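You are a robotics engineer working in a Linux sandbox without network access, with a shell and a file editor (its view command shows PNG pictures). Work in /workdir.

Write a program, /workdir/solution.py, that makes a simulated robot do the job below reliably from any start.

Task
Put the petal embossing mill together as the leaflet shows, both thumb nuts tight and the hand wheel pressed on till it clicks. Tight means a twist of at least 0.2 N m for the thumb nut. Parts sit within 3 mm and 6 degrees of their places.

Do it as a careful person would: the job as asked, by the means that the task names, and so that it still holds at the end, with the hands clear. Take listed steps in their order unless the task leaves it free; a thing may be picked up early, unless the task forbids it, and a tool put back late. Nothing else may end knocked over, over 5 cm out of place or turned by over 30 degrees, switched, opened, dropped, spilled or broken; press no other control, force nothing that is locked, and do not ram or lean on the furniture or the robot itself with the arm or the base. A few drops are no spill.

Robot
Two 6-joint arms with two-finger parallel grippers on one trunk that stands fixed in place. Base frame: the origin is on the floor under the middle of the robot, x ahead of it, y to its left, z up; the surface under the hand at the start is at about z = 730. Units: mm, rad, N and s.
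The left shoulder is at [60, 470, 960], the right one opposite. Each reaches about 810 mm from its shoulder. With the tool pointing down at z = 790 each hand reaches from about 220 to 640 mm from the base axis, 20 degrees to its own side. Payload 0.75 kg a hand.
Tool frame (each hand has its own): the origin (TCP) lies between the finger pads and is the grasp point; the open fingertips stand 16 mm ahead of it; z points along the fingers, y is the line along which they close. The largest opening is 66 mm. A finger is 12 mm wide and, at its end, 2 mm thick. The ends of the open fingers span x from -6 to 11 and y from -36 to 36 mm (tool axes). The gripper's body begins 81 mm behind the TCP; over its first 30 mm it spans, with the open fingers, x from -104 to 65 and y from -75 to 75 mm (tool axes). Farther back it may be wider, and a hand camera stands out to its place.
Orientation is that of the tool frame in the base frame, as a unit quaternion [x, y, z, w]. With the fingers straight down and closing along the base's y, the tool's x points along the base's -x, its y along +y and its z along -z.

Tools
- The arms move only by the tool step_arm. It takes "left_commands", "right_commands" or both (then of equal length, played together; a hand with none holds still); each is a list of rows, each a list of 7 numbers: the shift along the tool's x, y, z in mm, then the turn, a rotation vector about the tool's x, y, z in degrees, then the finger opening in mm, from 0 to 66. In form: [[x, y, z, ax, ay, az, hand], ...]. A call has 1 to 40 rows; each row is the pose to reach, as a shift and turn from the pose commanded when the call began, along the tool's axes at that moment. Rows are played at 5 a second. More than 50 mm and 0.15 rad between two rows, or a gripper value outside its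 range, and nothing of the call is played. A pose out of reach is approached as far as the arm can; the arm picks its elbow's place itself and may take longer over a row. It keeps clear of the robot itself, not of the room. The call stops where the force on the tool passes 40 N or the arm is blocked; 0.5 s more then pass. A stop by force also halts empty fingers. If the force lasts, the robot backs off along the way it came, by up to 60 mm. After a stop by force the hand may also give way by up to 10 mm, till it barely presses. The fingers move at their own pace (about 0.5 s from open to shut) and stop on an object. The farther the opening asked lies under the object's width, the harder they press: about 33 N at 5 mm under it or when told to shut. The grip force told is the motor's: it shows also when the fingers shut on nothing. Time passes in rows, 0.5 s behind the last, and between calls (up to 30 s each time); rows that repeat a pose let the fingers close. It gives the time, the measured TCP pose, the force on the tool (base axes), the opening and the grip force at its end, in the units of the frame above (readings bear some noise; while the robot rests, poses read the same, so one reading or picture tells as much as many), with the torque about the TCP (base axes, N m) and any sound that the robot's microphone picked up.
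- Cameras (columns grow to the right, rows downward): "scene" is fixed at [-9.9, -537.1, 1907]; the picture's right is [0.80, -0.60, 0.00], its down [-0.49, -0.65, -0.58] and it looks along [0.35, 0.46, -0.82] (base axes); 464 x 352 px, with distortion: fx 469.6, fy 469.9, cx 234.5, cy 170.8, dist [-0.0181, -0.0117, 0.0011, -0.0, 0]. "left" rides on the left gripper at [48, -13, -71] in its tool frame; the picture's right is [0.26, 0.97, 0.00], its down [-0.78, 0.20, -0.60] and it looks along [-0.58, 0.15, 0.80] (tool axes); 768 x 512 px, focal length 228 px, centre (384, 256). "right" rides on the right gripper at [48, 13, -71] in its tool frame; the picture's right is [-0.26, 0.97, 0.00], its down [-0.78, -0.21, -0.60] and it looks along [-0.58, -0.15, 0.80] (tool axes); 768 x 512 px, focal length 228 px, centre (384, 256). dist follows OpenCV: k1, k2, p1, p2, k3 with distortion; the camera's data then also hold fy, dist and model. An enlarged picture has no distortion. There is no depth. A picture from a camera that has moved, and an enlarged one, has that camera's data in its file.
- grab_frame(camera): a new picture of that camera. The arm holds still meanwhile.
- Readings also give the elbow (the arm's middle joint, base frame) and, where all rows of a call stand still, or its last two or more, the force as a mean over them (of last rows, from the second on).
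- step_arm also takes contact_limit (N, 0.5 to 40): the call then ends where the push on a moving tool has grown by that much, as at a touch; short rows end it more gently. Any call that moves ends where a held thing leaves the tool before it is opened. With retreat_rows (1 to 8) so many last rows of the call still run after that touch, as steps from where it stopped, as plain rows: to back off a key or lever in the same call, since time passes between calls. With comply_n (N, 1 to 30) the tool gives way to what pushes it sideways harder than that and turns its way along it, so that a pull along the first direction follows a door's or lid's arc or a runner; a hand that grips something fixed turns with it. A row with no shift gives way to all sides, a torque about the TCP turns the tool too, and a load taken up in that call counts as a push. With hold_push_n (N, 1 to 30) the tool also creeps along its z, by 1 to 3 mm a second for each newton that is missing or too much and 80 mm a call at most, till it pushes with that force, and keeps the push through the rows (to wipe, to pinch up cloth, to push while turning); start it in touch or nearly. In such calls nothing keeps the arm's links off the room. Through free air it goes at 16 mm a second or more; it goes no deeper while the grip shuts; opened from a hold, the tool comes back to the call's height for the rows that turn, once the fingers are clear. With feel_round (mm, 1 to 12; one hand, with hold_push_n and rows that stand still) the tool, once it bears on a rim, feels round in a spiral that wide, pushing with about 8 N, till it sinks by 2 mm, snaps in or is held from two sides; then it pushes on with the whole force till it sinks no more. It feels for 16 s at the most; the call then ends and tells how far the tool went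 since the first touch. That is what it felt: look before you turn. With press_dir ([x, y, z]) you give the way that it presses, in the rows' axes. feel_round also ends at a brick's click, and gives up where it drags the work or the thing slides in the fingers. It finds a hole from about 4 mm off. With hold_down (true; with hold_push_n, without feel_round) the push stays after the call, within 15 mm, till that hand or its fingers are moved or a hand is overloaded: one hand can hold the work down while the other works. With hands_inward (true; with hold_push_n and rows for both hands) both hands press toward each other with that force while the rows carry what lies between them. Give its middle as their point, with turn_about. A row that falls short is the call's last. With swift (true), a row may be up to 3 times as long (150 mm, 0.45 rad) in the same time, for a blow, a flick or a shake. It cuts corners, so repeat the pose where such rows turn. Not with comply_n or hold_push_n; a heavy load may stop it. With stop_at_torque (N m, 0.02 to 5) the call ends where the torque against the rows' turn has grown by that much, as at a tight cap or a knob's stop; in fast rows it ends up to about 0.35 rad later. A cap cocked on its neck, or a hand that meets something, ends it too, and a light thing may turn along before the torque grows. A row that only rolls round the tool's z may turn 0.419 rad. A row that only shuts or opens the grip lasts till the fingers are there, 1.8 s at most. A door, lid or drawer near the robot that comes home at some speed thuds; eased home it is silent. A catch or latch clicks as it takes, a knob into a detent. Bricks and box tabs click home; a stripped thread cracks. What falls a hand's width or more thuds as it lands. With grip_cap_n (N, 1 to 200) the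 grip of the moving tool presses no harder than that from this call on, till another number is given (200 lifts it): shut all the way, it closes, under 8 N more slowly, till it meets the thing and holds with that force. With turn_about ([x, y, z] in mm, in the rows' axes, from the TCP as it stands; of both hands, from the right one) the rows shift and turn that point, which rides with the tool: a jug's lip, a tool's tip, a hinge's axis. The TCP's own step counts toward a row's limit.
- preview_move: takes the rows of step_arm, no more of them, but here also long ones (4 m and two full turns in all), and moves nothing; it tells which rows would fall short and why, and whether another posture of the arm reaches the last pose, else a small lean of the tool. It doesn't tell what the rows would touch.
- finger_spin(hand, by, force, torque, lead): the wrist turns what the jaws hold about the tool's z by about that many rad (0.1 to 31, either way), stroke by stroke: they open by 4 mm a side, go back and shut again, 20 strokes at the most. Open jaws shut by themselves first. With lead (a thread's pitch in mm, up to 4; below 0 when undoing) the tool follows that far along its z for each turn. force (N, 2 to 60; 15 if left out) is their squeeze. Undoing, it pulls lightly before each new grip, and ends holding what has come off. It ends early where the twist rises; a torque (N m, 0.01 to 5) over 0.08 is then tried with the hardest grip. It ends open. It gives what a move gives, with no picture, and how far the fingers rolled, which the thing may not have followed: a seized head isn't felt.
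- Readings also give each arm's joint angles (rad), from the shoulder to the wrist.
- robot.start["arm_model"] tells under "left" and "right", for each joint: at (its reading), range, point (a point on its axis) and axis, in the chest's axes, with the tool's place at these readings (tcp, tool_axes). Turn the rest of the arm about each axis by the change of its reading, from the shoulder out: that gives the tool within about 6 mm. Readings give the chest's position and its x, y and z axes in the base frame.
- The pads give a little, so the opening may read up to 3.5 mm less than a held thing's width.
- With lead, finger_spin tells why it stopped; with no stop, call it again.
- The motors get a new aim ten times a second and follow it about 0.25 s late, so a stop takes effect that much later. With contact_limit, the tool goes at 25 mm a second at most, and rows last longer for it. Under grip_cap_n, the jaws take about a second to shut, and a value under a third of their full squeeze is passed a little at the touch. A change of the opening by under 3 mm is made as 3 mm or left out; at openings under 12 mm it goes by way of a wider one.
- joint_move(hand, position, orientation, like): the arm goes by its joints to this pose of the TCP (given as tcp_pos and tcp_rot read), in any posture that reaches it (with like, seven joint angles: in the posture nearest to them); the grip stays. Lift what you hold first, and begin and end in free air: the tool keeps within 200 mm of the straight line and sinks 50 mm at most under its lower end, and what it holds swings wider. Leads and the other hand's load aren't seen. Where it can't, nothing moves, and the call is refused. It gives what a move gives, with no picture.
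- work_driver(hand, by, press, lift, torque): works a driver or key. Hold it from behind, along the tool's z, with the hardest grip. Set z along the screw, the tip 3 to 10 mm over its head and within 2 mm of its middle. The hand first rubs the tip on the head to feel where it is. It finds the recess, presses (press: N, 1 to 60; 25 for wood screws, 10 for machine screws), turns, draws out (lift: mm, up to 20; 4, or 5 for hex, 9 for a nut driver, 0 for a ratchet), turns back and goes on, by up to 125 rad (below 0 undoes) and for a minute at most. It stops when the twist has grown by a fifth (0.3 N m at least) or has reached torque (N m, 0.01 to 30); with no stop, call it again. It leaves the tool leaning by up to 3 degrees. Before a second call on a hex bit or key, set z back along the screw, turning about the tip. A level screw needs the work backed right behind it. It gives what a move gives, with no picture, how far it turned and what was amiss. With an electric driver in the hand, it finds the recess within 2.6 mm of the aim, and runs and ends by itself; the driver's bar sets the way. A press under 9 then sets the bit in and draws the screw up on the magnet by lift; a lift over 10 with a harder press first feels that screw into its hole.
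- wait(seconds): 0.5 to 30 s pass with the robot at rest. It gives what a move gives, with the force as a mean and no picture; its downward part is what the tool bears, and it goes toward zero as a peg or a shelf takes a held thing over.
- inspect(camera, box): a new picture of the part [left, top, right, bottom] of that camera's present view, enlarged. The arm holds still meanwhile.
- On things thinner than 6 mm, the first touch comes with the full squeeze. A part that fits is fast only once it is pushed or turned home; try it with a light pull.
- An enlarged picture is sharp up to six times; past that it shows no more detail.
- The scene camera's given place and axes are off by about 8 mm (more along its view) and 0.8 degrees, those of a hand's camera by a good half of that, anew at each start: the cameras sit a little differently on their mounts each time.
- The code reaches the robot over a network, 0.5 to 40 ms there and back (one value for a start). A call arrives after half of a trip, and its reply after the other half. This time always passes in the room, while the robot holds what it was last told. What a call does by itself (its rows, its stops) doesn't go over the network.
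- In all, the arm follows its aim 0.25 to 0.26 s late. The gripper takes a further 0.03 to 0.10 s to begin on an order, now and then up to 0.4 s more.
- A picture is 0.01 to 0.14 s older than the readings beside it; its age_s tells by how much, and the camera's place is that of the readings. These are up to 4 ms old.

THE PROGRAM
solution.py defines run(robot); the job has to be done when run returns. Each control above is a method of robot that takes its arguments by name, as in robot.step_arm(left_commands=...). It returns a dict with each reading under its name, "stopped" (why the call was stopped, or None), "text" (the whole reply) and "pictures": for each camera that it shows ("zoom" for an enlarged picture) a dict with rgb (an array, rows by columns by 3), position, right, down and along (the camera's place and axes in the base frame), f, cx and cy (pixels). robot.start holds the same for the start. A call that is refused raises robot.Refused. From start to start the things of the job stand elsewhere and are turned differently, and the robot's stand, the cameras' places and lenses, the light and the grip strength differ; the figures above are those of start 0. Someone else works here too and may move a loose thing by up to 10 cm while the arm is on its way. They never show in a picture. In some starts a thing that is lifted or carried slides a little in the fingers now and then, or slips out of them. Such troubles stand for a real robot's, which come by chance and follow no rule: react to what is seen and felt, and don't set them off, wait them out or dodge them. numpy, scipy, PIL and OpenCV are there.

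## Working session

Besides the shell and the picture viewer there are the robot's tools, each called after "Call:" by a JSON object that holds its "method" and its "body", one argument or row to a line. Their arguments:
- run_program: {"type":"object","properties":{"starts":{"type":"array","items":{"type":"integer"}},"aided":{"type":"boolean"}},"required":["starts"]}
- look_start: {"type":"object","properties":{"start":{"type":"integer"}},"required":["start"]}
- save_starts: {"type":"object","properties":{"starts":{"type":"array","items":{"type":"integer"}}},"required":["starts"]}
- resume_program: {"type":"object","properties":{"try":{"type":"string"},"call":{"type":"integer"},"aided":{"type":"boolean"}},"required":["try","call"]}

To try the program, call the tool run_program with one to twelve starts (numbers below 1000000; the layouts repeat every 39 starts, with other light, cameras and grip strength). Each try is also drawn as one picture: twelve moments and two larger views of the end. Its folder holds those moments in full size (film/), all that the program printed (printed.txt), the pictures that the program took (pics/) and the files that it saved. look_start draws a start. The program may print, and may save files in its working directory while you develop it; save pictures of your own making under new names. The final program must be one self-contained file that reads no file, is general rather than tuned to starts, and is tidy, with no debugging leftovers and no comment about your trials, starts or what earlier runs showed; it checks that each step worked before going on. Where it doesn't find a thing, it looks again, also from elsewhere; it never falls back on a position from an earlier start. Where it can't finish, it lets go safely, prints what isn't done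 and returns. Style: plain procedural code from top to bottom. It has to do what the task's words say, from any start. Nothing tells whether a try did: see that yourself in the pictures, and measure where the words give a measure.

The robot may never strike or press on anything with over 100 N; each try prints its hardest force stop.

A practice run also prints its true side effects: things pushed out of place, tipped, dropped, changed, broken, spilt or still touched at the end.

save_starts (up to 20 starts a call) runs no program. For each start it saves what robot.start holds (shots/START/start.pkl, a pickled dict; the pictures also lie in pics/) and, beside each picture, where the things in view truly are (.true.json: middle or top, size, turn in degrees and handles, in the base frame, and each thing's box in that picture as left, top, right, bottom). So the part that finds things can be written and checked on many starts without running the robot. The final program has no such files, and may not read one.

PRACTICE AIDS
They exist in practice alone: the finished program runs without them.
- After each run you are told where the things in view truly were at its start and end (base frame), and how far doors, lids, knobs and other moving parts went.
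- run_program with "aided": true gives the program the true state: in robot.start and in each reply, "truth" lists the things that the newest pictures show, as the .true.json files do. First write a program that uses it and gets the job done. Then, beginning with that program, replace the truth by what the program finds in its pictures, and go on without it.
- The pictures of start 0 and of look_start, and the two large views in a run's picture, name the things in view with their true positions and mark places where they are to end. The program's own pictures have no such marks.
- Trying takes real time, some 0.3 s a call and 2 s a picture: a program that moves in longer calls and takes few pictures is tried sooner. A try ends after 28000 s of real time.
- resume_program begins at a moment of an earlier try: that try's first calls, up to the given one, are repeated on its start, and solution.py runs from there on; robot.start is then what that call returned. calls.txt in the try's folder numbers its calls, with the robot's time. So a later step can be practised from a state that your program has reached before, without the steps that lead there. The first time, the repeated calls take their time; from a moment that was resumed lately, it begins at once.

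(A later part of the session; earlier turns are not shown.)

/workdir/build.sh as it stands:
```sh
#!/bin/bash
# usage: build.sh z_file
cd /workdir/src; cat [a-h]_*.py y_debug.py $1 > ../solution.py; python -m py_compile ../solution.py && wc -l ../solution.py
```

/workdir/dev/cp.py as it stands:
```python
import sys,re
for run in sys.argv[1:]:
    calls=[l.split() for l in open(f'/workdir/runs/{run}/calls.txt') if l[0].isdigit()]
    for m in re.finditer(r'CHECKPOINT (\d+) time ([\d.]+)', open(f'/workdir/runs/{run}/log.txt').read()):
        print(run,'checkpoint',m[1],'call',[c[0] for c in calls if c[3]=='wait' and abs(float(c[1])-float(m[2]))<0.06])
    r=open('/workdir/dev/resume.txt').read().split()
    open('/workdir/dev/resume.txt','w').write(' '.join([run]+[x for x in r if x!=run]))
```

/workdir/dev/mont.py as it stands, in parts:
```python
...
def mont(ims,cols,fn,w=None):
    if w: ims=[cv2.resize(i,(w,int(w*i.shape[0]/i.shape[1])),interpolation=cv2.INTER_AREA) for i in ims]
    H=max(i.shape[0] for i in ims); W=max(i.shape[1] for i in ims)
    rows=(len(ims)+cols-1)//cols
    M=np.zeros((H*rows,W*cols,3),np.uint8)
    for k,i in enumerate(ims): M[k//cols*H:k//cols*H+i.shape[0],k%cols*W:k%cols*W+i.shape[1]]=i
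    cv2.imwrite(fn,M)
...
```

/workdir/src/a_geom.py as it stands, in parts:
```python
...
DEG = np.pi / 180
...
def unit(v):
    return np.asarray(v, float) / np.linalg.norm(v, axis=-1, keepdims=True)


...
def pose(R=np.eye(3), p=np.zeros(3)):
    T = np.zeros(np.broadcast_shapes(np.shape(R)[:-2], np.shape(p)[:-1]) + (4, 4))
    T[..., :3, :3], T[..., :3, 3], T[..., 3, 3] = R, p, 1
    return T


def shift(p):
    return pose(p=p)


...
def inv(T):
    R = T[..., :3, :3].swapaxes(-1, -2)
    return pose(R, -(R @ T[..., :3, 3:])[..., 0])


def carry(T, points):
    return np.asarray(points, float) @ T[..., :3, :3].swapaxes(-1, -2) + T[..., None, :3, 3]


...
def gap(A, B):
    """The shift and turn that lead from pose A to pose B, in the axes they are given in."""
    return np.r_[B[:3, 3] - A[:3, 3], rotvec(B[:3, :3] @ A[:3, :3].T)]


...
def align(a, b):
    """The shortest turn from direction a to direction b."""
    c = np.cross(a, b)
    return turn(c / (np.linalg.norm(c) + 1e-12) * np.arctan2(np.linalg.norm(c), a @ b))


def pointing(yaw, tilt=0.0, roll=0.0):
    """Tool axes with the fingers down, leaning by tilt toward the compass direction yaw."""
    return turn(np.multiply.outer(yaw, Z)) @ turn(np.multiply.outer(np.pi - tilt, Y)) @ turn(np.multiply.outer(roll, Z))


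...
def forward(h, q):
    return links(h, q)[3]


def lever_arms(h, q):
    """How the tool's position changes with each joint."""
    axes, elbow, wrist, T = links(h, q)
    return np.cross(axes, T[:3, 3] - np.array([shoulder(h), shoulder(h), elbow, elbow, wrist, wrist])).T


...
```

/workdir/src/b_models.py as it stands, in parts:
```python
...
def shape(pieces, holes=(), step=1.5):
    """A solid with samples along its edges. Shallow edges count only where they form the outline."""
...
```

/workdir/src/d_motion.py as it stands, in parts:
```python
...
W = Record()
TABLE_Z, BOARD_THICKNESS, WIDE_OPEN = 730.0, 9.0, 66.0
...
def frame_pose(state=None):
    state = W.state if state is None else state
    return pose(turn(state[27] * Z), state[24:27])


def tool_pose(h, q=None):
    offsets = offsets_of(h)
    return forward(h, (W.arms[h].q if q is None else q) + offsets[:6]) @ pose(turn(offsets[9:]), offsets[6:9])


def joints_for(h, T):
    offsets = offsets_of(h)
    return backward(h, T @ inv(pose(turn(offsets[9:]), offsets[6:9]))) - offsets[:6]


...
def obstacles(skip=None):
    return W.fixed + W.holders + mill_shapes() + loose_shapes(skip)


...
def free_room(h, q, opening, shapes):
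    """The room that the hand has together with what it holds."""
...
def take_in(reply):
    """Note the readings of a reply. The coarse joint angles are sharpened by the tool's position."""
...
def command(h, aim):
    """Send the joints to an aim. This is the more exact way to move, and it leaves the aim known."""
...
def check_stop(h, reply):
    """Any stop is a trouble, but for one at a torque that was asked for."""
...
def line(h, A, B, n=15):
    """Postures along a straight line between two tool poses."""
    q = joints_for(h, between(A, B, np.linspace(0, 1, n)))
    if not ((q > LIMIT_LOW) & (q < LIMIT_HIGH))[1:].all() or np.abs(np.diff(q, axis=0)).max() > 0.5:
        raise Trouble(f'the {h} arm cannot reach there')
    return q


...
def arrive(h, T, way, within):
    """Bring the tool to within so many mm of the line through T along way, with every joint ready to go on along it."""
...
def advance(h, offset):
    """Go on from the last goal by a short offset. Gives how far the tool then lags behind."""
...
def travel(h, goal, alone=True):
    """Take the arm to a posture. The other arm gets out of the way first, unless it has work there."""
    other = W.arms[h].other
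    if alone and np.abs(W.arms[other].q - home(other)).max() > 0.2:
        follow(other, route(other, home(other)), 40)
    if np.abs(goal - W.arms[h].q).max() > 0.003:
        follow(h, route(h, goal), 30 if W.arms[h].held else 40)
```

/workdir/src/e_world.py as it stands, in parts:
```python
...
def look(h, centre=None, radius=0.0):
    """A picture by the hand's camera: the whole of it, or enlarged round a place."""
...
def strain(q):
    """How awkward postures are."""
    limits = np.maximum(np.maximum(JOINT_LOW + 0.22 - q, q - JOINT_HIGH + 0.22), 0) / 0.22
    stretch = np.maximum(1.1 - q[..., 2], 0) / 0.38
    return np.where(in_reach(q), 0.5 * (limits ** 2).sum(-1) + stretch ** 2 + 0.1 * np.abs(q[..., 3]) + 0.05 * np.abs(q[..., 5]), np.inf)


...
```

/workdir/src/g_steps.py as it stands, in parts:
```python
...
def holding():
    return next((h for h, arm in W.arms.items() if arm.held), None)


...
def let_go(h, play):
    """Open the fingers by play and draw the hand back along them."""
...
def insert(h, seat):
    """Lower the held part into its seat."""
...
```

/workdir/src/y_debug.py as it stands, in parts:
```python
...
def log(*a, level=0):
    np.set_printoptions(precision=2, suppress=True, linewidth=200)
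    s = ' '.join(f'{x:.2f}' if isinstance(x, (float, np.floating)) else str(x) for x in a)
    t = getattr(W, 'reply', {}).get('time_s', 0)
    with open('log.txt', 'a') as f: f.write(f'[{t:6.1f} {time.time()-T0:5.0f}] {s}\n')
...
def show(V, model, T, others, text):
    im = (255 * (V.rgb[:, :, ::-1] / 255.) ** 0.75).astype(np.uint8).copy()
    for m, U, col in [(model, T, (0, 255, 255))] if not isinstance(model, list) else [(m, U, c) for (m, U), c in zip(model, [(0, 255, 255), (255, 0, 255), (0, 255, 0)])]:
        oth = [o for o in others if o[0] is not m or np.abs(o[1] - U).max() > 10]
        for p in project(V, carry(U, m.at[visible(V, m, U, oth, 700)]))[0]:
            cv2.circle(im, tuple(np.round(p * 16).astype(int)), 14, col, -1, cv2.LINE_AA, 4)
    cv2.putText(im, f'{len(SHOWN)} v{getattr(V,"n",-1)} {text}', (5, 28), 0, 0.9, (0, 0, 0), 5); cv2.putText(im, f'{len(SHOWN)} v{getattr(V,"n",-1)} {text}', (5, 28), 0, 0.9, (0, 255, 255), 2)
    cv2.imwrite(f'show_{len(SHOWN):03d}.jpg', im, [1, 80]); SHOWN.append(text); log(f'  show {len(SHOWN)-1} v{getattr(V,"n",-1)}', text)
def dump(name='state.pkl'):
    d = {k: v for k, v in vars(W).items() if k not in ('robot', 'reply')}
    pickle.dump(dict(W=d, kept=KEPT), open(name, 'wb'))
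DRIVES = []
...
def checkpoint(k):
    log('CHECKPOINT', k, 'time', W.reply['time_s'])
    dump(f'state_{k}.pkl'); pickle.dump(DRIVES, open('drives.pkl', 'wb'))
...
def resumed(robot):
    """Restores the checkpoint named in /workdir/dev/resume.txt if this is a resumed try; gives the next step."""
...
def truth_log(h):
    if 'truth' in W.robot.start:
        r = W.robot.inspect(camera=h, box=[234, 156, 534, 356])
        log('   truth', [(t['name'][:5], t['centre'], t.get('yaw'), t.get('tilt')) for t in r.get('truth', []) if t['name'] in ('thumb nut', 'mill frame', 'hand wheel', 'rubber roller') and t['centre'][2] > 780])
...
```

```bash
cd /workdir && cut -c1-330 runs/021_start7/log.txt; ls start0/pics; ls dev | head -80
```

```text
[   0.0    64] time_s: 1098.2
left_tcp_pos: [336.1, 449.6, 1012.3]
left_tcp_rot: [-0.018, 0.995, 0.011, 0.097]
left_ft_force: [-0.5, -0.1, -0.1]
left_wrist_torque: [0.0, 0.04, -0.01]
left_opening: 39.3
left_finger_force: 0.0
left_joint angles: [0.108, -0.382, 0.0, 2.128, -0.049, 1.206, 0.155]
left_elbow: [4.1, 476.0, 1261.2]
right_tcp_pos: [460.6, -71.4, 806.1]
right_tcp_rot: [0.702, -0.69, 0.006, -0.178]
right_ft_force: [1.9, -0.1, 6.0]
right_wrist_torque: [0.19, -0.06, 0.04]
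right_opening: 54.1
right_finger_force: 32.5
right_joint angles: [0.787, 0.703, 0.0, 1.417, -0.017, 0.663, -0.789]
right_elbow: [228.9, -300.0, 1149.8]
chest position: [-0.0, 0.1, 960.0]
chest axes: [[1.0, 0.0, 0.0003], [0.0, 1.0, 0.0002], [-0.0003, -0.0002, 1.0]]
stops so far: 1, the hardest at 40 N
stopped (right hand): the force on the tool passed its limit at 40 N (the readings are from after the stop); the commanded pose is now the measured one
[1101.1    75] time_s: 1101.1
left_tcp_pos: [336.1, 449.6, 1012.3]
left_tcp_rot: [-0.017, 0.995, 0.011, 0.097]
left_ft_force: [0.2, -1.1, -0.8]
left_mean force: [0.08, 0.03, 0.04]
left_wrist_torque: [0.02, 0.0, -0.03]
left_opening: 39.3
left_finger_force: 0.0
left_joint angles: [0.108, -0.382, 0.0, 2.128, -0.049, 1.206, 0.155]
left_elbow: [4.1, 476.0, 1261.2]
right_tcp_pos: [460.6, -71.7, 806.2]
right_tcp_rot: [0.702, -0.69, 0.006, -0.178]
right_ft_force: [3.2, 2.6, 2.3]
right_mean force: [2.47, 1.78, 2.54]
right_wrist_torque: [-0.24, 0.27, 0.03]
right_opening: 54.1
right_finger_force: 32.9
right_joint angles: [0.787, 0.703, 0.0, 1.419, -0.019, 0.663, -0.789]
right_elbow: [229.2, -301.0, 1150.1]
chest position: [0.2, 0.2, 960.0]
chest axes: [[1.0, 0.0, 0.0001], [0.0, 1.0, 0.0001], [-0.0001, -0.0001, 1.0]]
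stops so far: 1, the hardest at 40 N
[1101.1    76]    truth [('rubbe', [463.0, 20.0, 797.0], 0.0, 90), ('thumb', [482.0, 91.0, 870.0], -161.0, 0), ('thumb', [444.0, -33.0, 870.0], 24.0, 0), ('hand ', [463.0, -63.0, 796.0], 2.0, 90), ('mill ', [449.0, 29.0, 806.0], -90.0, 0)]
[1101.9    79]    advance [-0.02 -2.5  -0.  ] miss [ 0.33 -0.63 -3.03] [-0.15  0.2   0.  ] force [ 15.4  18.5 -10.9]
[1101.9    80]    truth [('rubbe', [463.0, 20.0, 798.0], -1.0, 89), ('thumb', [482.0, 91.0, 870.0], -161.0, 0), ('thumb', [444.0, -33.0, 870.0], 24.0, 0), ('hand ', [463.0, -65.0, 799.0], 2.0, 91), ('mill ', [449.0, 29.0, 806.0], -90.0, 0)]
[1102.6    83]    advance [-0.02 -2.5  -0.  ] miss [ 1.22 -1.4  -2.96] [-0.07  0.28 -0.08] force [ 16.   19.2 -11.7]
[1102.6    84]    truth [('rubbe', [463.0, 19.0, 798.0], -2.0, 89), ('thumb', [482.0, 91.0, 870.0], -161.0, 0), ('thumb', [444.0, -33.0, 870.0], 24.0, 0), ('hand ', [462.0, -67.0, 799.0], 2.0, 91), ('mill ', [449.0, 29.0, 806.0], -90.0, 0)]
[1103.4    87]    advance [-0.02 -2.5  -0.  ] miss [ 1.39 -2.5  -3.04] [-0.14  0.26 -0.08] force [ 17.2  19.8 -12.5]
[1103.4    88]    truth [('rubbe', [463.0, 19.0, 798.0], -2.0, 89), ('thumb', [482.0, 91.0, 870.0], -161.0, 0), ('thumb', [444.0, -33.0, 870.0], 24.0, 0), ('hand ', [462.0, -68.0, 799.0], 2.0, 91), ('mill ', [449.0, 29.0, 806.0], -90.0, 0)]
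[1104.1    91]    advance [-0.02 -2.5  -0.  ] miss [ 1.45 -1.71 -3.09] [-0.17  0.27 -0.03] force [ 15.6  20.4 -13.1]
[1104.1    92]    truth [('rubbe', [463.0, 19.0, 798.0], -2.0, 89), ('thumb', [482.0, 91.0, 870.0], -161.0, 0), ('thumb', [444.0, -33.0, 870.0], 24.0, 0), ('hand ', [462.0, -71.0, 799.0], 2.0, 91), ('mill ', [449.0, 29.0, 806.0], -90.0, 0)]
[1104.9    94]    advance [-0.02 -2.5  -0.  ] miss [ 1.36 -1.91 -3.07] [-0.25  0.23  0.05] force [ 14.7  18.6 -12.6]
[1104.9    95]    truth [('rubbe', [463.0, 19.0, 798.0], -2.0, 89), ('thumb', [482.0, 91.0, 870.0], -161.0, 0), ('thumb', [444.0, -33.0, 870.0], 24.0, 0), ('hand ', [462.0, -73.0, 799.0], 2.0, 91), ('mill ', [449.0, 29.0, 806.0], -90.0, 0)]
000_left.json
000_left.png
000_right.json
000_right.png
000_scene.json
000_scene.png
ba0.py
cp.py
dims.py
ed.py
explore1.py
explore2.py
explore3.py
fit.py
kin.py
lg.sh
mont.py
off.py
resume.txt
t_nut.py
t_nut2.py
t_stiff.py
t_str.py
t_wheel.py
```

```bash
cd /workdir && cat > src/z_exp10.py <<'E'


def brief():
    return ' | '.join(l for l in W.reply['text'].split('\n') if not l.startswith(('left_', 'right_', 'chest', 'time', 'left j', 'right j')))


def bear(h, T, way, stage):
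    arm = W.arms[h]
    q = joints_for(h, shift(way * ((tool_pose(h) - T)[:3, 3] @ way + stage)) @ T)
    aim = arm.aim + q - arm.q
    arm.goal = q
    check_stop(h, command(h, aim))


def run(robot):
    try:
        first = resumed(robot)
        h = holding(); arm = W.arms[h]; as_held = W.as_held; way = frame_pose()[:3, 1]
        T = aim(h, as_held, False)
        arrive(h, shift(-19 * way) @ T, way, 0.45)
        aim0, q0 = arm.aim, arm.q
        for i in range(30):
            bear(h, T, way, 2.5)
            strain_ = lever_arms(h, arm.q) @ (arm.aim - aim0 - arm.q + q0)
            log('left', gap(tool_pose(h), T)[:3], gap(tool_pose(h), T)[3:] / DEG, 'strain', strain_, 'F', arm.force, arm.torque, arm.opening, brief())
            if strain_ @ way > 4 and gap(tool_pose(h), T)[:3] @ way < 4:
                break
        W.T = T
        take_in(robot.wait(seconds=0.5)); checkpoint(61)
        truth_log(h)
        for n in (10, 15, 20, 25, 30):
            d = forward(h, arm.aim)[:3, :3].T @ way
            take_in(robot.step_arm(**{h + '_commands': [[0, 0, 0, 0, 0, 0, 0]] * 8}, hold_push_n=n, press_dir=d.tolist()))
            log(n, 'left', gap(tool_pose(h), T)[:3], gap(tool_pose(h), T)[3:] / DEG, 'F', arm.force, W.reply.get(h + '_mean force'), arm.torque, arm.opening, brief())
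            truth_log(h)
            if 'click' in W.reply['text']: break
    except Trouble as t:
        log('TROUBLE', t)
    finally:
        dump(); pickle.dump(DRIVES, open('drives.pkl', 'wb'))
E
./build.sh z_exp10.py
```

```text
1853 ../solution.py
```

Call:
{"method": "resume_program", "body": {
  "try": "020_start7",
  "call": 717,
  "aided": true
}}

```text
start 7: the program ran to its end; ended at 1109 s after 26 calls; force stops 4, the hardest at 40 N; side effects: mill wheel is still touched; picture: runs/022_start7/film.png
truly, at the start (base frame, mm): rubber roller middle [340.0, 310.0, 763.0], turned 124.0 degrees; brass vein roller middle [340.0, -260.0, 763.0], turned -173.0 degrees; bearing block middle [441.0, 380.0, 755.0], turned -82.0 degrees; pressure block middle [392.0, 235.0, 747.0], turned -61.0 degrees; bearing block middle [444.0, -100.0, 755.0], turned 45.0 degrees; pressure block middle [564.0, -294.0, 747.0], turned -130.0 degrees; bridge plate middle [520.0, 300.0, 753.0], turned -90.0 degrees; feed table middle [336.0, 34.0, 761.0], turned -9.0 degrees; thumb nut middle [280.0, 379.0, 746.0], turned 40.0 degrees; thumb nut middle [578.0, -197.0, 746.0], turned 38.0 degrees; hand wheel middle [500.0, -306.0, 773.0], turned 90.0 degrees; mill frame middle [446.0, 30.0, 806.0], turned -90.0 degrees; purple craft board middle [430.0, 30.0, 751.0], turned -90.0 degrees; embossing mill leaflet middle [742.0, -21.0, 863.0], turned -86.0 degrees
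truly, at the end (base frame, mm): rubber roller middle [464.0, 22.0, 797.0], turned 1.0 degrees; brass vein roller middle [465.0, 31.0, 833.0], turned 1.0 degrees; bearing block middle [463.0, 93.0, 822.0], turned -89.0 degrees; pressure block middle [463.0, 93.0, 846.0], turned -89.0 degrees; bearing block middle [465.0, -31.0, 822.0], turned -89.0 degrees; pressure block middle [465.0, -31.0, 846.0], turned -89.0 degrees; bridge plate middle [464.0, 30.0, 859.0], turned -89.0 degrees; feed table middle [337.0, 34.0, 761.0], turned -9.0 degrees; thumb nut middle [482.0, 93.0, 870.0], turned -160.0 degrees; thumb nut middle [446.0, -32.0, 870.0], turned 25.0 degrees; hand wheel middle [467.0, -62.0, 796.0], turned 5.0 degrees; mill frame middle [450.0, 30.0, 806.0], turned -89.0 degrees; purple craft board middle [431.0, 30.0, 751.0], turned -90.0 degrees; embossing mill leaflet middle [742.0, -21.0, 863.0], turned -86.0 degrees
```

```bash
cd /workdir && python dev/cp.py 022_start7; grep -v show runs/022_start7/log.txt | cut -c1-430 | tail -50
```

```text
022_start7 checkpoint 61 call ['732']
[1091.3    38] resumed 020_start7 60
[1091.3    41]   frame right 0.86 [ 0.03 -0.21  0.65] [-0.12 -0.17 -0.05] 1.01
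[1091.3    41]  frame seen True
[1091.3    41]  grip 0.81 [ 0.02  0.   -0.04] [-0.   -0.01 -0.01] opening 54.10
[1093.4    43]    arrive [ 0.16 -0.34 -0.07] [0.04 0.22 0.11]
[1094.1    44] left [ 0.19 16.64  0.05] [ 0.08  0.16 -0.27] strain [0.04 0.47 0.04] F [-11.8 -13.3   1.3] [ 0.21 -0.32 -0.01] 54.10 
[1094.8    45] left [ 0.35 14.16  0.18] [ 0.08 -0.24 -0.03] strain [0.23 0.49 0.24] F [-12.9 -13.2   1.7] [ 0.18 -0.31  0.04] 54.10 
[1095.5    47] left [-0.28 12.14 -0.4 ] [-0.1  -0.12  0.15] strain [-0.17  0.99 -0.15] F [-6.4 -7.9  3.3] [-0.22  0.31 -0.03] 54.10 
[1096.3    49] left [-0.13 10.31 -0.18] [-0.24 -0.03  0.3 ] strain [-0.41  1.68 -0.33] F [-11.3 -12.1   3.1] [-0.01  0.11 -0.03] 54.10 
[1097.0    51] left [-0.57  7.27 -0.08] [ 0.17  0.34 -0.07] strain [-1.03  1.11 -0.42] F [-13.  -13.5   2.8] [ 0.31 -0.26  0.02] 54.10 
[1097.7    53] left [-0.6   5.44 -0.29] [ 0.05 -0.03  0.11] strain [-1.69  1.79 -0.71] F [-12.7 -13.8   3.1] [ 0.26 -0.32  0.04] 54.10 
[1098.4    55] left [-0.3   3.01 -0.39] [ 0.02  0.06 -0.2 ] strain [-2.03  1.86 -1.11] F [-11.6 -13.3   1.5] [ 0.27 -0.26  0.  ] 54.10 
[1099.2    57] left [-0.42  1.36  0.07] [ 0.    0.01 -0.19] strain [-2.48  2.72 -1.04] F [-12.3 -16.    3.3] [ 0.37 -0.23  0.01] 54.10 
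[1099.9    59] left [-0.74  1.04  0.11] [ 0.24 -0.28 -0.08] strain [-3.24  4.91 -0.93] F [-15.9 -20.3   4.2] [ 0.27 -0.38  0.12] 54.10 
[1100.9    61] CHECKPOINT 61 time 1100.90
[1100.9    62]    truth [('rubbe', [463.0, 20.0, 797.0], 0.0, 90), ('thumb', [482.0, 91.0, 870.0], -161.0, 0), ('thumb', [444.0, -33.0, 870.0], 24.0, 0), ('hand ', [463.0, -63.0, 796.0], -1.0, 90), ('mill ', [449.0, 29.0, 806.0], -90.0, 0)]
[1103.0    69] 10 left [-2.05  0.51  0.22] [ 0.87 -0.51  0.08] F [-21.2 -30.2   9.6] [-16.83, -23.87, 8.51] [ 0.35 -0.18  0.2 ] 54.10 
[1103.0    70]    truth [('rubbe', [463.0, 20.0, 797.0], 0.0, 90), ('thumb', [482.0, 91.0, 870.0], -161.0, 0), ('thumb', [444.0, -33.0, 870.0], 24.0, 0), ('hand ', [463.0, -63.0, 796.0], 1.0, 90), ('mill ', [449.0, 29.0, 806.0], -90.0, 0)]
[1104.8    75] 15 left [-2.29  0.54  0.44] [ 1.19 -0.62  0.17] F [ 1.5 -0.2  5.8] [-21.29, -29.98, 10.37] [ 0.24 -0.17  0.04] 54.10 stops so far: 1, the hardest at 40 N | stopped in row 7 (right hand): the force on the tool passed its limit at 40 N (the readings are from after the stop); the commanded pose is now the measured one
[1104.8    76]    truth [('rubbe', [463.0, 20.0, 797.0], 0.0, 90), ('thumb', [482.0, 91.0, 870.0], -161.0, 0), ('thumb', [444.0, -33.0, 870.0], 24.0, 0), ('hand ', [464.0, -63.0, 796.0], 3.0, 91), ('mill ', [449.0, 29.0, 806.0], -90.0, 0)]
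[1106.1    80] 20 left [-3.4  -0.2   0.43] [ 2.65 -0.87 -0.06] F [9.4 9.8 4.4] [-11.11, -13.98, 5.01] [-0.37  0.21 -0.03] 53.90 stops so far: 2, the hardest at 40 N | stopped in row 4 (right hand): the force on the tool passed its limit at 40 N (the readings are from after the stop); the commanded pose is now the measured one
[1106.1    81]    truth [('rubbe', [464.0, 21.0, 797.0], 1.0, 90), ('thumb', [482.0, 92.0, 870.0], -160.0, 0), ('thumb', [445.0, -32.0, 870.0], 24.0, 0), ('hand ', [465.0, -63.0, 796.0], 5.0, 91), ('mill ', [449.0, 30.0, 806.0], -90.0, 0)]
[1107.4    85] 25 left [-4.42 -1.19  0.53] [ 4.02 -1.47  0.14] F [8.5 8.9 5.1] [-9.22, -12.25, 3.68] [-0.39  0.27 -0.04] 53.90 stops so far: 3, the hardest at 40 N | stopped in row 4 (right hand): the force on the tool passed its limit at 40 N (the readings are from after the stop); the commanded pose is now the measured one
[1107.4    86]    truth [('rubbe', [464.0, 21.0, 797.0], 1.0, 90), ('thumb', [482.0, 92.0, 870.0], -160.0, 0), ('thumb', [445.0, -32.0, 870.0], 24.0, 0), ('hand ', [466.0, -62.0, 796.0], 5.0, 91), ('mill ', [450.0, 30.0, 806.0], -90.0, 0)]
[1108.8    89] 30 left [-5.51 -1.86  0.39] [ 5.3  -1.83  0.13] F [9.2 9.5 5.6] [-8.02, -10.5, 4.09] [-0.44  0.31 -0.02] 53.90 stops so far: 4, the hardest at 40 N | stopped in row 4 (right hand): the force on the tool passed its limit at 40 N (the readings are from after the stop); the commanded pose is now the measured one
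[1108.8    91]    truth [('rubbe', [464.0, 22.0, 797.0], 1.0, 90), ('thumb', [482.0, 93.0, 870.0], -160.0, 0), ('thumb', [446.0, -32.0, 870.0], 25.0, 0), ('hand ', [467.0, -62.0, 796.0], 5.0, 91), ('mill ', [450.0, 30.0, 806.0], -89.0, 0)]
```

```bash
cd /workdir && ls runs pics; for r in runs/00[1-4]*; do echo $r $(ls $r/pics | wc -l); done; cat dev/mont.py | head -30; cat dev/off.py; cat dev/t_wheel.py
```

```text
pics:
m.png

runs:
002_start0
003_start8
004_start8
005_start5
005_start8
006_start0
006_start4
006_start9
007_start0
007_start4
007_start9
008_start0
008_start9
009_start0
010_start12
010_start7
010_start9
011_start9
012_start0
012_start9
013_start0
013_start12
013_start7
014_start7
015_start7
016_start7
017_start7
018_start7
019_start7
020_start7
021_start7
022_start7
runs/002_start0 22
runs/003_start8 154
runs/004_start8 90
import cv2,numpy as np
def mont(ims,cols,fn,w=None):
    if w: ims=[cv2.resize(i,(w,int(w*i.shape[0]/i.shape[1])),interpolation=cv2.INTER_AREA) for i in ims]
    H=max(i.shape[0] for i in ims); W=max(i.shape[1] for i in ims)
    rows=(len(ims)+cols-1)//cols
    M=np.zeros((H*rows,W*cols,3),np.uint8)
    for k,i in enumerate(ims): M[k//cols*H:k//cols*H+i.shape[0],k%cols*W:k%cols*W+i.shape[1]]=i
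    cv2.imwrite(fn,M)
def bgr(p,tag=None,g=0.75):
    im=(255*(p['rgb'][:,:,::-1]/255.)**g).astype(np.uint8).copy()
    if tag: cv2.putText(im,tag,(5,20),0,0.6,(0,255,255),1,cv2.LINE_AA)
    return im
def plots(panels,fn,cols=3,w=440,h=300):
    ims=[]
    for title,curves in panels:
        im=np.full((h,w,3),255,np.uint8)
        xs=np.concatenate([np.asarray(c[0],float) for c in curves]); ys=np.concatenate([np.asarray(c[1],float) for c in curves])
        x0,x1,y0,y1=xs.min(),xs.max()+1e-9,ys.min(),ys.max()+1e-9
        f=lambda x,y:(int(45+(x-x0)/(x1-x0)*(w-55)),int(h-22-(y-y0)/(y1-y0)*(h-45)))
        for k in range(5):
            x=x0+(x1-x0)*k/4; y=y0+(y1-y0)*k/4
            cv2.line(im,f(x,y0),f(x,y1),(225,225,225)); cv2.line(im,f(x0,y),f(x1,y),(225,225,225))
            cv2.putText(im,f'{x:.3g}',(f(x,y0)[0]-18,h-6),0,0.38,(0,0,0),1,cv2.LINE_AA); cv2.putText(im,f'{y:.3g}',(1,f(x0,y)[1]+4),0,0.38,(0,0,0),1,cv2.LINE_AA)
        for c,col in zip(curves,[(200,0,0),(0,0,220),(0,150,0),(0,140,220),(150,0,150),(100,100,100)]*3):
            P=[f(x,y) for x,y in zip(c[0],c[1])]
            if len(c)<3: cv2.polylines(im,[np.array(P)],False,col,1,cv2.LINE_AA)
            for p in P: cv2.circle(im,p,2,col,-1)
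        cv2.putText(im,title,(50,15),0,0.5,(0,0,0),1,cv2.LINE_AA); ims.append(im)
    mont(ims,cols,fn)
import sys,time,pickle,os; sys.path[:0]=['/workdir','/workdir/dev']
import numpy as np, solution as S
from solution import *
np.set_printoptions(precision=2,suppress=True,linewidth=200)
def load(fn):
    d=pickle.load(open(fn,'rb')); vars(W).update(d['W']); W.frame,W.kinds=frame_shape(),part_kinds()
    for t in W.things: t.kind=W.kinds[t.kind.name]
    W.reply={'time_s':0}; return d
S.log=lambda *a,**k: print(*[f'{x:.2f}' if isinstance(x,float) else x for x in a])
import glob,json
S.show=lambda *a,**k: None
def getview(run,n,kept=None):
    """Rebuild view n of a run (sets W.state to that of the time)."""
    kept=kept or pickle.load(open(f'/workdir/runs/{run}/state.pkl','rb'))['kept']
    fs=[f for f in sorted(glob.glob(f'/workdir/runs/{run}/pics/*.png'),key=lambda f:int(os.path.basename(f).split('_')[0])) if not os.path.basename(f).startswith('000')]
    k=kept[n]; off=len(kept)-len(fs)
    f=fs[n-off] if n>=off else f'/workdir/runs/{run}/pics/000_{k["hand"]}.png'
    j=json.load(open(f[:-3]+'json')); assert abs(j['f']-k['f'])<1,(f,j['f'],k['f'])
    j['rgb']=cv2.imread(f)[:,:,::-1].copy()
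    V=view(j,np.eye(4)); V.hand,V.tint,V.q,V.gripper,V.n=k['hand'],k['tint'],k['q'],gripper(k['opening'],1),n
    W.state=k['state'].copy(); return place_view(V)
def overlay(V,items,others=(),g=0.75):
    im=(255*(V.rgb[:,:,::-1]/255.)**g).astype(np.uint8).copy()
    for (m,U),col in zip(items,[(0,255,255),(255,0,255),(0,255,0),(0,0,255),(255,255,0)]*3):
        oth=list(others)+[o for o in items if o[1] is not U]
        for p in project(V,carry(U,m.at[visible(V,m,U,oth,900)]))[0]: cv2.circle(im,tuple(np.round(p*16).astype(int)),12,col,-1,cv2.LINE_AA,4)
    return im
from off import *
from mont import mont
d=load('/workdir/runs/019_start7/state_60.pkl'); grip=W.arms['right'].grip
d=load('/workdir/runs/019_start7/state.pkl'); kept=d['kept']; grip2=W.arms['right'].grip
import glob,json
P='/workdir/runs/019_start7/pics/%d_zoom.png'
def gv(n,f):
    k=kept[n]; j=json.load(open(f[:-3]+'json')); assert abs(j['f']-k['f'])<1,(f,j['f'],k['f'])
    j['rgb']=cv2.imread(f)[:,:,::-1].copy()
    V=view(j,np.eye(4)); V.hand,V.tint,V.q,V.gripper,V.n=k['hand'],k['tint'],k['q'],gripper(k['opening'],1),n
    W.state=k['state'].copy(); return place_view(V)
Vs=[gv(0,P%758),gv(1,P%760),gv(2,P%767),gv(5,P%773),gv(7,P%802)]
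def model(R,Rf,c,t,ci,hub,L):
    return shape([along_y(lathe([(Rf, -L), (R, -L+c), (R, -L+t-ci), (R-ci, -L+t)], 48)),
                  along_y(lathe([(hub, -L+t), (hub, -0.8), (hub-.8, 0)]))], [(along_y(ring(r, 0, 24)), Y) for r in (6.8,)])
p=np.array([27.1,24.7,2.6,14.8,2,10,31.])
m=model(*p)
T0=shift([501,-306+15.5,773.])
groups=[[Vs[:2],T0],[Vs[2:3],Vs[2].tool@grip],[Vs[3:4],Vs[3].tool@grip],[Vs[4:5],Vs[4].tool@grip2]]
def ref(views,m,T,w):
    axis=np.r_[0,0,0,T[:3,1]]; b=belief(T,10,5); b.weight=b.weight+1e7*np.outer(axis,axis)
    return refine(views,m,T,b,views[0].own,w)
groups[0][1]=max((ref(Vs[:2],m,T,(12,9,6,4,2.5)) for T in sweep(Vs[1],m,[T0],15,Vs[1].own)),key=lambda f:f.score).T
def ev(p,keep=False):
    m=model(*p); tot=0; out=[]
    for g in groups:
        f=ref(g[0],m,g[1],(6,4,2.5,2,2)); tot+=f.score*len(g[0]); out.append(f)
        if keep: g[1]=f.T
    return tot/5,out
best,_=ev(p,True)
for step in (0.4,0.2,0.1):
    for it in range(2):
        for k in range(7):
            for s in (1,-1):
                while True:
                    q=p.copy(); q[k]+=s*step; v,_=ev(q)
                    if v>best+1e-4: best,p=v,q; ev(p,True)
                    else: break
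    print(step,best,p)
v,out=ev(p); m=model(*p)
for g,f in zip(groups,out): print(f.score,f.T[:3,3],f.T[:3,1],(inv(g[0][0].tool)@f.T)[:3,3],(inv(g[0][0].tool)@f.T)[:3,1])
print('old grip',grip[:3,3],grip[:3,1])
for V in Vs[:2]: print(ref([V],m,groups[0][1],(4,2.5,2)).T[:3,3])
mont([cv2.resize(overlay(g[0][0],[(m,f.T)],g[0][0].own,0.55)[60:400,180:560],None,fx=2,fy=2) for g,f in zip(groups,out)],2,'/workdir/pics/m.png')
```

```bash
cd /workdir && cat > src/z_exp11.py <<'E'


def run(robot):
    try:
        first = resumed(robot)
        h = holding(); arm = W.arms[h]; way = frame_pose()[:3, 1]
        advance(h, -2 * way)
        let_go(h, 12)
        truth_log(h)
        F = frame_pose()
        hub = carry(F, [[0, -77, 57.9]])[0]
        for yaw, tilt, roll, far in ((0, 50, 0, 130), (0, 50, 90, 130), (0, 50, 180, 130), (0, 50, 270, 130)):
            R = pointing(yaw * DEG, tilt * DEG, roll * DEG)
            q = joints_for(h, pose(R @ align(unit([0, -0.4, 1]), Z), hub - far * R[:, 2]) @ inv(arm.mount))
            ok = np.isfinite(strain(q)) and free_room(h, q[None], WIDE_OPEN, obstacles())[0] > 5
            log('view', yaw, tilt, roll, ok)
            if ok:
                arm.fingers = WIDE_OPEN
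                travel(h, q)
                V = look(h, hub, 45); show(V, W.frame, frame_pose(), V.own, 'hub')
        for tilt, roll in ((70, 0), (70, 180)):
            R = pointing(0.0, tilt * DEG, roll * DEG)
            target = np.array([760, -21, 860.])
            q = joints_for(h, pose(R @ align(unit([0, -0.4, 1]), Z), target - 260 * R[:, 2]) @ inv(arm.mount))
            ok = np.isfinite(strain(q)) and free_room(h, q[None], WIDE_OPEN, obstacles())[0] > 5
            log('leaflet', tilt, roll, ok, q)
            if ok:
                travel(h, q)
                look(h)
                for dy in (-130, 0, 130):
                    for dz in (-70, 50):
                        look(h, target + [dz * 0.7, dy, dz], 75)
                break
    except Trouble as t:
        log('TROUBLE', t)
    finally:
        dump()
E
./build.sh z_exp11.py
```

```text
1850 ../solution.py
```

Call:
{"method": "resume_program", "body": {
  "try": "022_start7",
  "call": 732,
  "aided": true
}}

```text
start 7: the program ran to its end; ended at 1108 s after 5 calls; force stops 0; side effects: none; picture: runs/023_start7/film.png
truly, at the start (base frame, mm): rubber roller middle [340.0, 310.0, 763.0], turned 124.0 degrees; brass vein roller middle [340.0, -260.0, 763.0], turned -173.0 degrees; bearing block middle [441.0, 380.0, 755.0], turned -82.0 degrees; pressure block middle [392.0, 235.0, 747.0], turned -61.0 degrees; bearing block middle [444.0, -100.0, 755.0], turned 45.0 degrees; pressure block middle [564.0, -294.0, 747.0], turned -130.0 degrees; bridge plate middle [520.0, 300.0, 753.0], turned -90.0 degrees; feed table middle [336.0, 34.0, 761.0], turned -9.0 degrees; thumb nut middle [280.0, 379.0, 746.0], turned 40.0 degrees; thumb nut middle [578.0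, -197.0, 746.0], turned 38.0 degrees; hand wheel middle [500.0, -306.0, 773.0], turned 90.0 degrees; mill frame middle [446.0, 30.0, 806.0], turned -90.0 degrees; purple craft board middle [430.0, 30.0, 751.0], turned -90.0 degrees; embossing mill leaflet middle [742.0, -21.0, 863.0], turned -86.0 degrees
truly, at the end (base frame, mm): rubber roller middle [463.0, 20.0, 797.0], turned 0.0 degrees; brass vein roller middle [464.0, 30.0, 833.0], turned 0.0 degrees; bearing block middle [463.0, 92.0, 822.0], turned -90.0 degrees; pressure block middle [463.0, 92.0, 846.0], turned -90.0 degrees; bearing block middle [463.0, -32.0, 822.0], turned -90.0 degrees; pressure block middle [463.0, -32.0, 846.0], turned -90.0 degrees; bridge plate middle [463.0, 28.0, 859.0], turned -90.0 degrees; feed table middle [337.0, 34.0, 761.0], turned -9.0 degrees; thumb nut middle [482.0, 91.0, 870.0], turned -161.0 degrees; thumb nut middle [444.0, -33.0, 870.0], turned 24.0 degrees; hand wheel middle [463.0, -64.0, 796.0], turned 4.0 degrees; mill frame middle [449.0, 29.0, 806.0], turned -90.0 degrees; purple craft board middle [431.0, 30.0, 751.0], turned -90.0 degrees; embossing mill leaflet middle [742.0, -21.0, 863.0], turned -86.0 degrees
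```

```bash
cd /workdir && cut -c1-300 runs/023_start7/log.txt | tail -30; ls runs/023_start7/pics | grep png
```

```text
[1103.5    36] resumed 022_start7 61
[1104.3    38]    advance [-0.02 -2.   -0.  ] miss [-1.23  0.18 -0.11] [ 0.11 -0.25  0.35] force [14.3 11.4 -4.6]
[1107.5    43]    truth [('rubbe', [463.0, 20.0, 797.0], 0.0, 90), ('thumb', [482.0, 91.0, 870.0], -161.0, 0), ('thumb', [444.0, -33.0, 870.0], 24.0, 0), ('hand ', [463.0, -64.0, 796.0], 4.0, 91), ('mill ', [449.0, 29.0, 806.0], -90.0, 0)]
[1107.5    43] view 0 50 0 False
[1107.5    43] view 0 50 90 False
[1107.5    43] view 0 50 180 False
[1107.5    43] view 0 50 270 False
[1107.5    43] leaflet 70 0 False [ 0.98  1.34  0.2  -1.21  1.27 -0.48]
[1107.5    43] leaflet 70 180 False [ 0.81  0.77  1.31 -1.81  0.5  -2.83]
796_zoom.png
```

```bash
cd /workdir && python - <<'E'
import glob,cv2,sys,os,numpy as np
sys.path.insert(0,'dev'); from mont import mont
fs=[]
for r in ('002_start0','003_start8','004_start8'):
    for f in sorted(glob.glob(f'runs/{r}/pics/*zoom.png')):
        im=cv2.imread(f)
        g=im.min(2)
        if (g>110).mean()>0.35 and np.abs(im[...,0].astype(int)-im[...,2]).mean()<35: fs.append(f)
print(len(fs),fs)
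ims=[]
for f in fs[:30]:
    im=cv2.resize(cv2.imread(f),(300,200)); cv2.putText(im,f[5:8]+' '+os.path.basename(f)[:3],(3,15),0,0.5,(0,0,255),2); ims.append(im)
mont(ims,5,'pics/m.png')
E
```

```text
18 ['runs/002_start0/pics/002_zoom.png', 'runs/002_start0/pics/003_zoom.png', 'runs/002_start0/pics/004_zoom.png', 'runs/002_start0/pics/005_zoom.png', 'runs/002_start0/pics/006_zoom.png', 'runs/002_start0/pics/007_zoom.png', 'runs/002_start0/pics/008_zoom.png', 'runs/003_start8/pics/136_zoom.png', 'runs/003_start8/pics/142_zoom.png', 'runs/003_start8/pics/170_zoom.png', 'runs/003_start8/pics/181_zoom.png', 'runs/003_start8/pics/203_zoom.png', 'runs/004_start8/pics/017_zoom.png', 'runs/004_start8/pics/023_zoom.png', 'runs/004_start8/pics/030_zoom.png', 'runs/004_start8/pics/032_zoom.png', 'runs/004_start8/pics/034_zoom.png', 'runs/004_start8/pics/037_zoom.png']
```

View /workdir/pics/m.png

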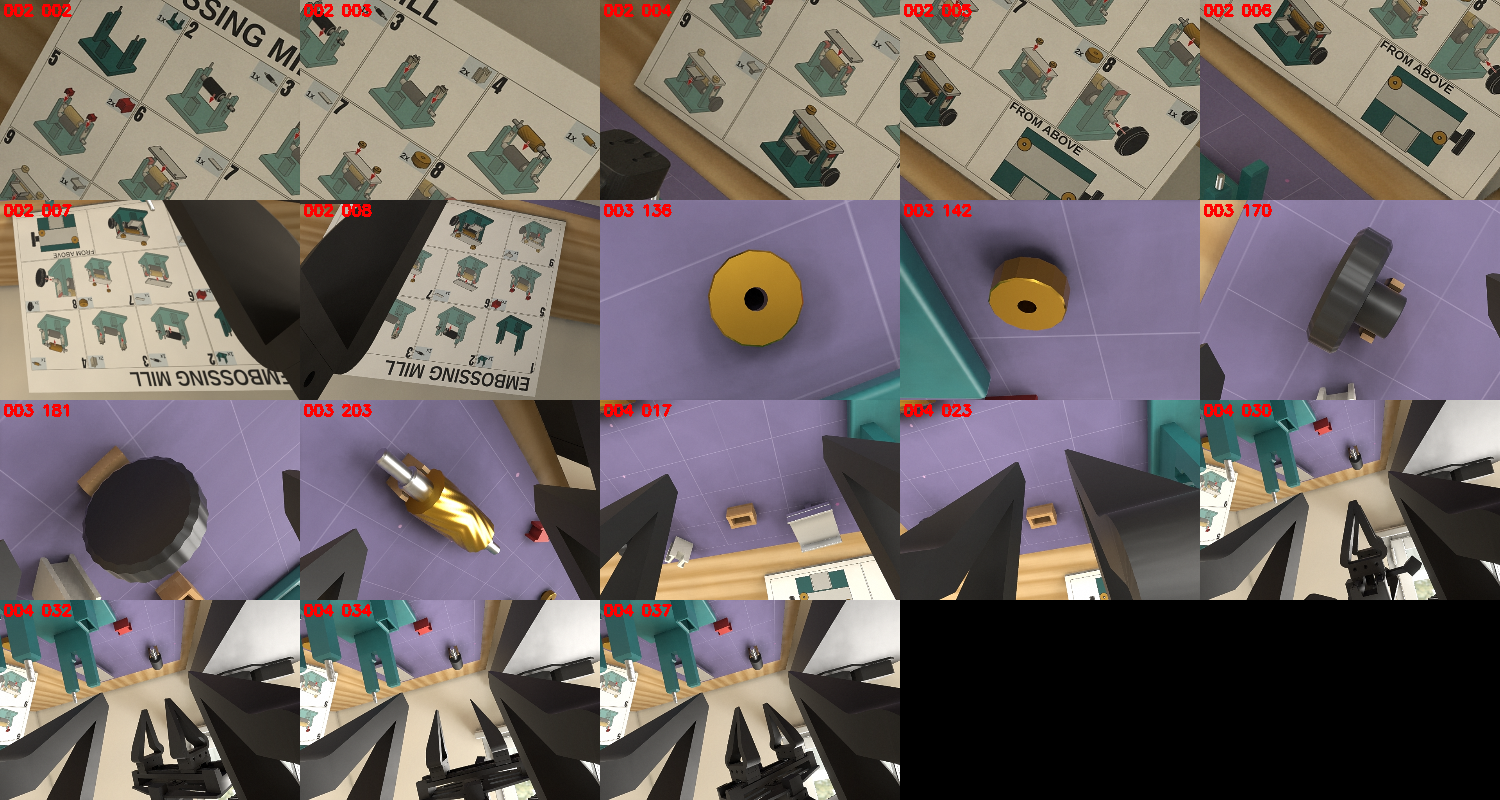

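```bash
cd /workdir && python - <<'E'
import cv2,sys,numpy as np
sys.path.insert(0,'dev'); from mont import mont
a=cv2.imread('runs/002_start0/pics/006_zoom.png'); b=cv2.imread('runs/002_start0/pics/005_zoom.png'); print(a.shape)
H,Wd=a.shape[:2]
A=cv2.resize(a[int(H*.25):int(H*.85),int(Wd*.5):],None,fx=2.2,fy=2.2,interpolation=cv2.INTER_CUBIC)
B=cv2.resize(b[int(H*.25):int(H*.85),int(Wd*.5):],None,fx=2.2,fy=2.2,interpolation=cv2.INTER_CUBIC)
mont([cv2.convertScaleAbs(A,alpha=1.4),cv2.convertScaleAbs(B,alpha=1.4)],2,'pics/m.png')
E
```

```text
(354, 464, 3)
```

View /workdir/pics/m.png

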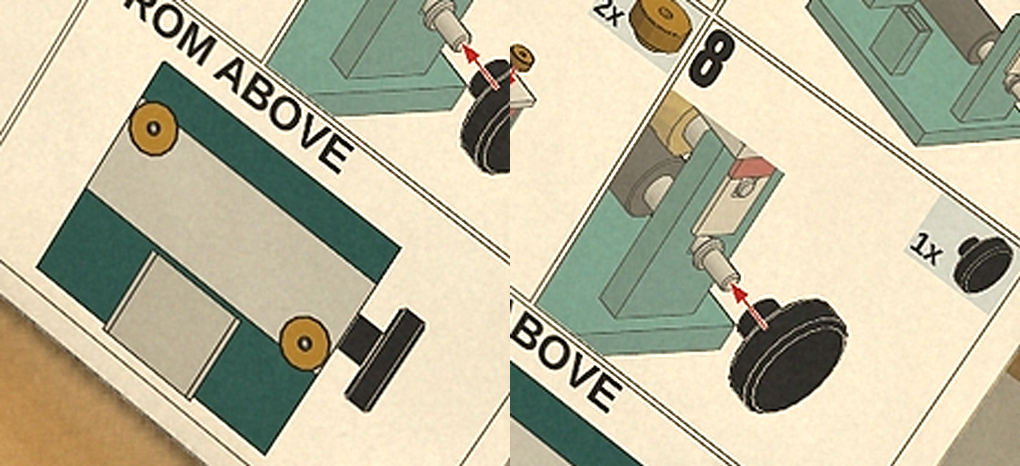

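```bash
cd /workdir && python - <<'E'
import cv2,sys,numpy as np
im=cv2.imread('pics/m.png')[:,:510]
src=np.float32([[165,62],[401,247],[266,455],[37,268]]); dst=np.float32([[50,76],[50,-76],[-78,-76],[-78,76]])
k=7
D=np.float32([[(90-y)*k,(60-x)*k] for x,y in dst])
H=cv2.getPerspectiveTransform(src,D)
out=cv2.warpPerspective(im,H,(210*k,150*k),flags=cv2.INTER_CUBIC)
for y in range(-115,-65,5):
    cv2.line(out,((90-y)*k,5*k),((90-y)*k,50*k),(0,0,255),1); cv2.putText(out,str(-y),((90-y)*k-12,4*k),0,0.45,(0,0,255),1)
cv2.imwrite('pics/m2.png',out[:,:])
E
```

```text
(no output)
```

View /workdir/pics/m2.png

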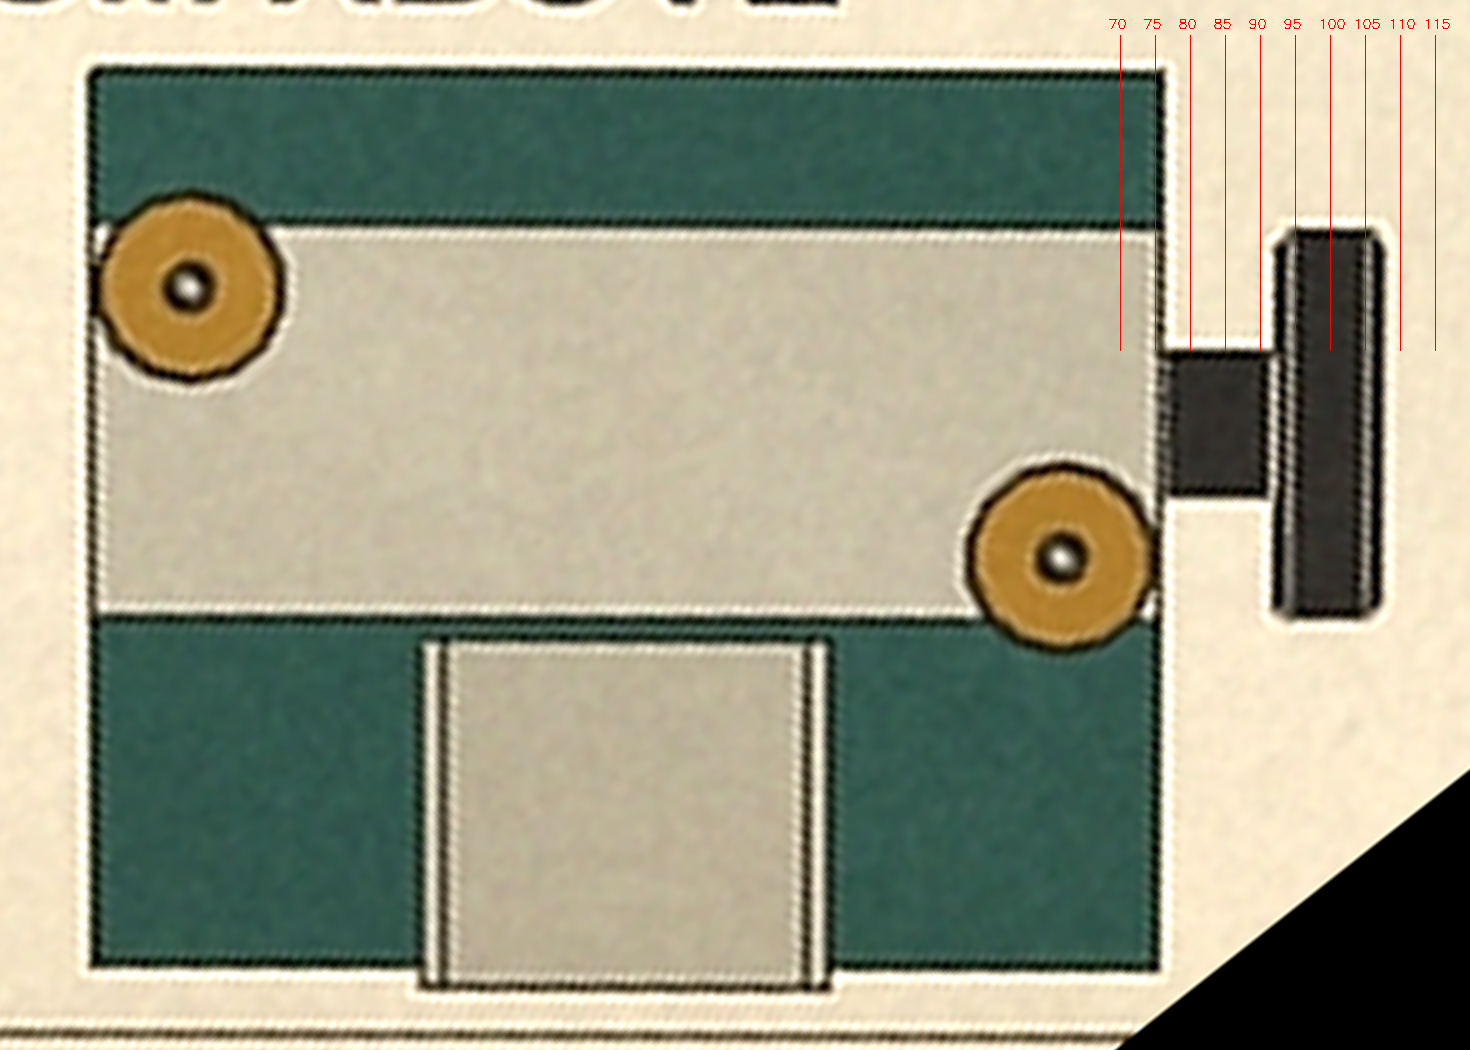

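```bash
cd /workdir && cat > src/z_exp11.py <<'E'


def brief():
    return ' | '.join(l for l in W.reply['text'].split('\n') if not l.startswith(('left_', 'right_', 'chest', 'time', 'left j', 'right j')))


def run(robot):
    try:
        first = resumed(robot)
        h = holding(); arm = W.arms[h]; way = frame_pose()[:3, 1]; T = W.T
        q0 = joints_for(h, shift(-0.7 * way) @ T)
        J = lever_arms(h, arm.q)
        tau = J.T @ way / 1000
        log('tau per N', tau * 100, 'q', arm.q)
        C = np.array([0.38, 0.0, 0.0, 1.0, 0.57, 4]) * DEG
        aim0 = arm.aim
        for i in range(1, 18):
            check_stop(h, command(h, aim0 + C * tau * 2 * i))
            t = unit(J[:, 0])
            log(2 * i, 'left', gap(tool_pose(h), T)[:3], gap(tool_pose(h), T)[3:] / DEG, 'dq', (arm.q - q0) / DEG, 'F', arm.force, 'Fy', -arm.force @ t / (t @ way), arm.torque, arm.opening, brief())
            if i % 2 == 0 or 'click' in W.reply['text']: truth_log(h)
            if 'click' in W.reply['text']: break
    except Trouble as t:
        log('TROUBLE', t)
    finally:
        dump()
E
./build.sh z_exp11.py
```

```text
1839 ../solution.py
```

Call:
{"method": "resume_program", "body": {
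  "try": "022_start7",
  "call": 732,
  "aided": true
}}

```text
start 7: the program ran to its end; ended at 1116 s after 26 calls; force stops 0; side effects: mill wheel is still touched; picture: runs/024_start7/film.png
truly, at the start (base frame, mm): rubber roller middle [340.0, 310.0, 763.0], turned 124.0 degrees; brass vein roller middle [340.0, -260.0, 763.0], turned -173.0 degrees; bearing block middle [441.0, 380.0, 755.0], turned -82.0 degrees; pressure block middle [392.0, 235.0, 747.0], turned -61.0 degrees; bearing block middle [444.0, -100.0, 755.0], turned 45.0 degrees; pressure block middle [564.0, -294.0, 747.0], turned -130.0 degrees; bridge plate middle [520.0, 300.0, 753.0], turned -90.0 degrees; feed table middle [336.0, 34.0, 761.0], turned -9.0 degrees; thumb nut middle [280.0, 379.0, 746.0], turned 40.0 degrees; thumb nut middle [578.0, -197.0, 746.0], turned 38.0 degrees; hand wheel middle [500.0, -306.0, 773.0], turned 90.0 degrees; mill frame middle [446.0, 30.0, 806.0], turned -90.0 degrees; purple craft board middle [430.0, 30.0, 751.0], turned -90.0 degrees; embossing mill leaflet middle [742.0, -21.0, 863.0], turned -86.0 degrees
truly, at the end (base frame, mm): rubber roller middle [463.0, 22.0, 797.0], turned 0.0 degrees; brass vein roller middle [464.0, 32.0, 833.0], turned 0.0 degrees; bearing block middle [463.0, 93.0, 822.0], turned -90.0 degrees; pressure block middle [463.0, 93.0, 846.0], turned -90.0 degrees; bearing block middle [463.0, -31.0, 822.0], turned -90.0 degrees; pressure block middle [463.0, -31.0, 846.0], turned -90.0 degrees; bridge plate middle [463.0, 30.0, 859.0], turned -90.0 degrees; feed table middle [337.0, 35.0, 761.0], turned -9.0 degrees; thumb nut middle [482.0, 93.0, 870.0], turned -161.0 degrees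; thumb nut middle [444.0, -31.0, 870.0], turned 24.0 degrees; hand wheel middle [463.0, -60.0, 797.0], turned 1.0 degrees; mill frame middle [449.0, 31.0, 806.0], turned -90.0 degrees; purple craft board middle [431.0, 31.0, 751.0], turned -90.0 degrees; embossing mill leaflet middle [742.0, -21.0, 863.0], turned -86.0 degrees
```

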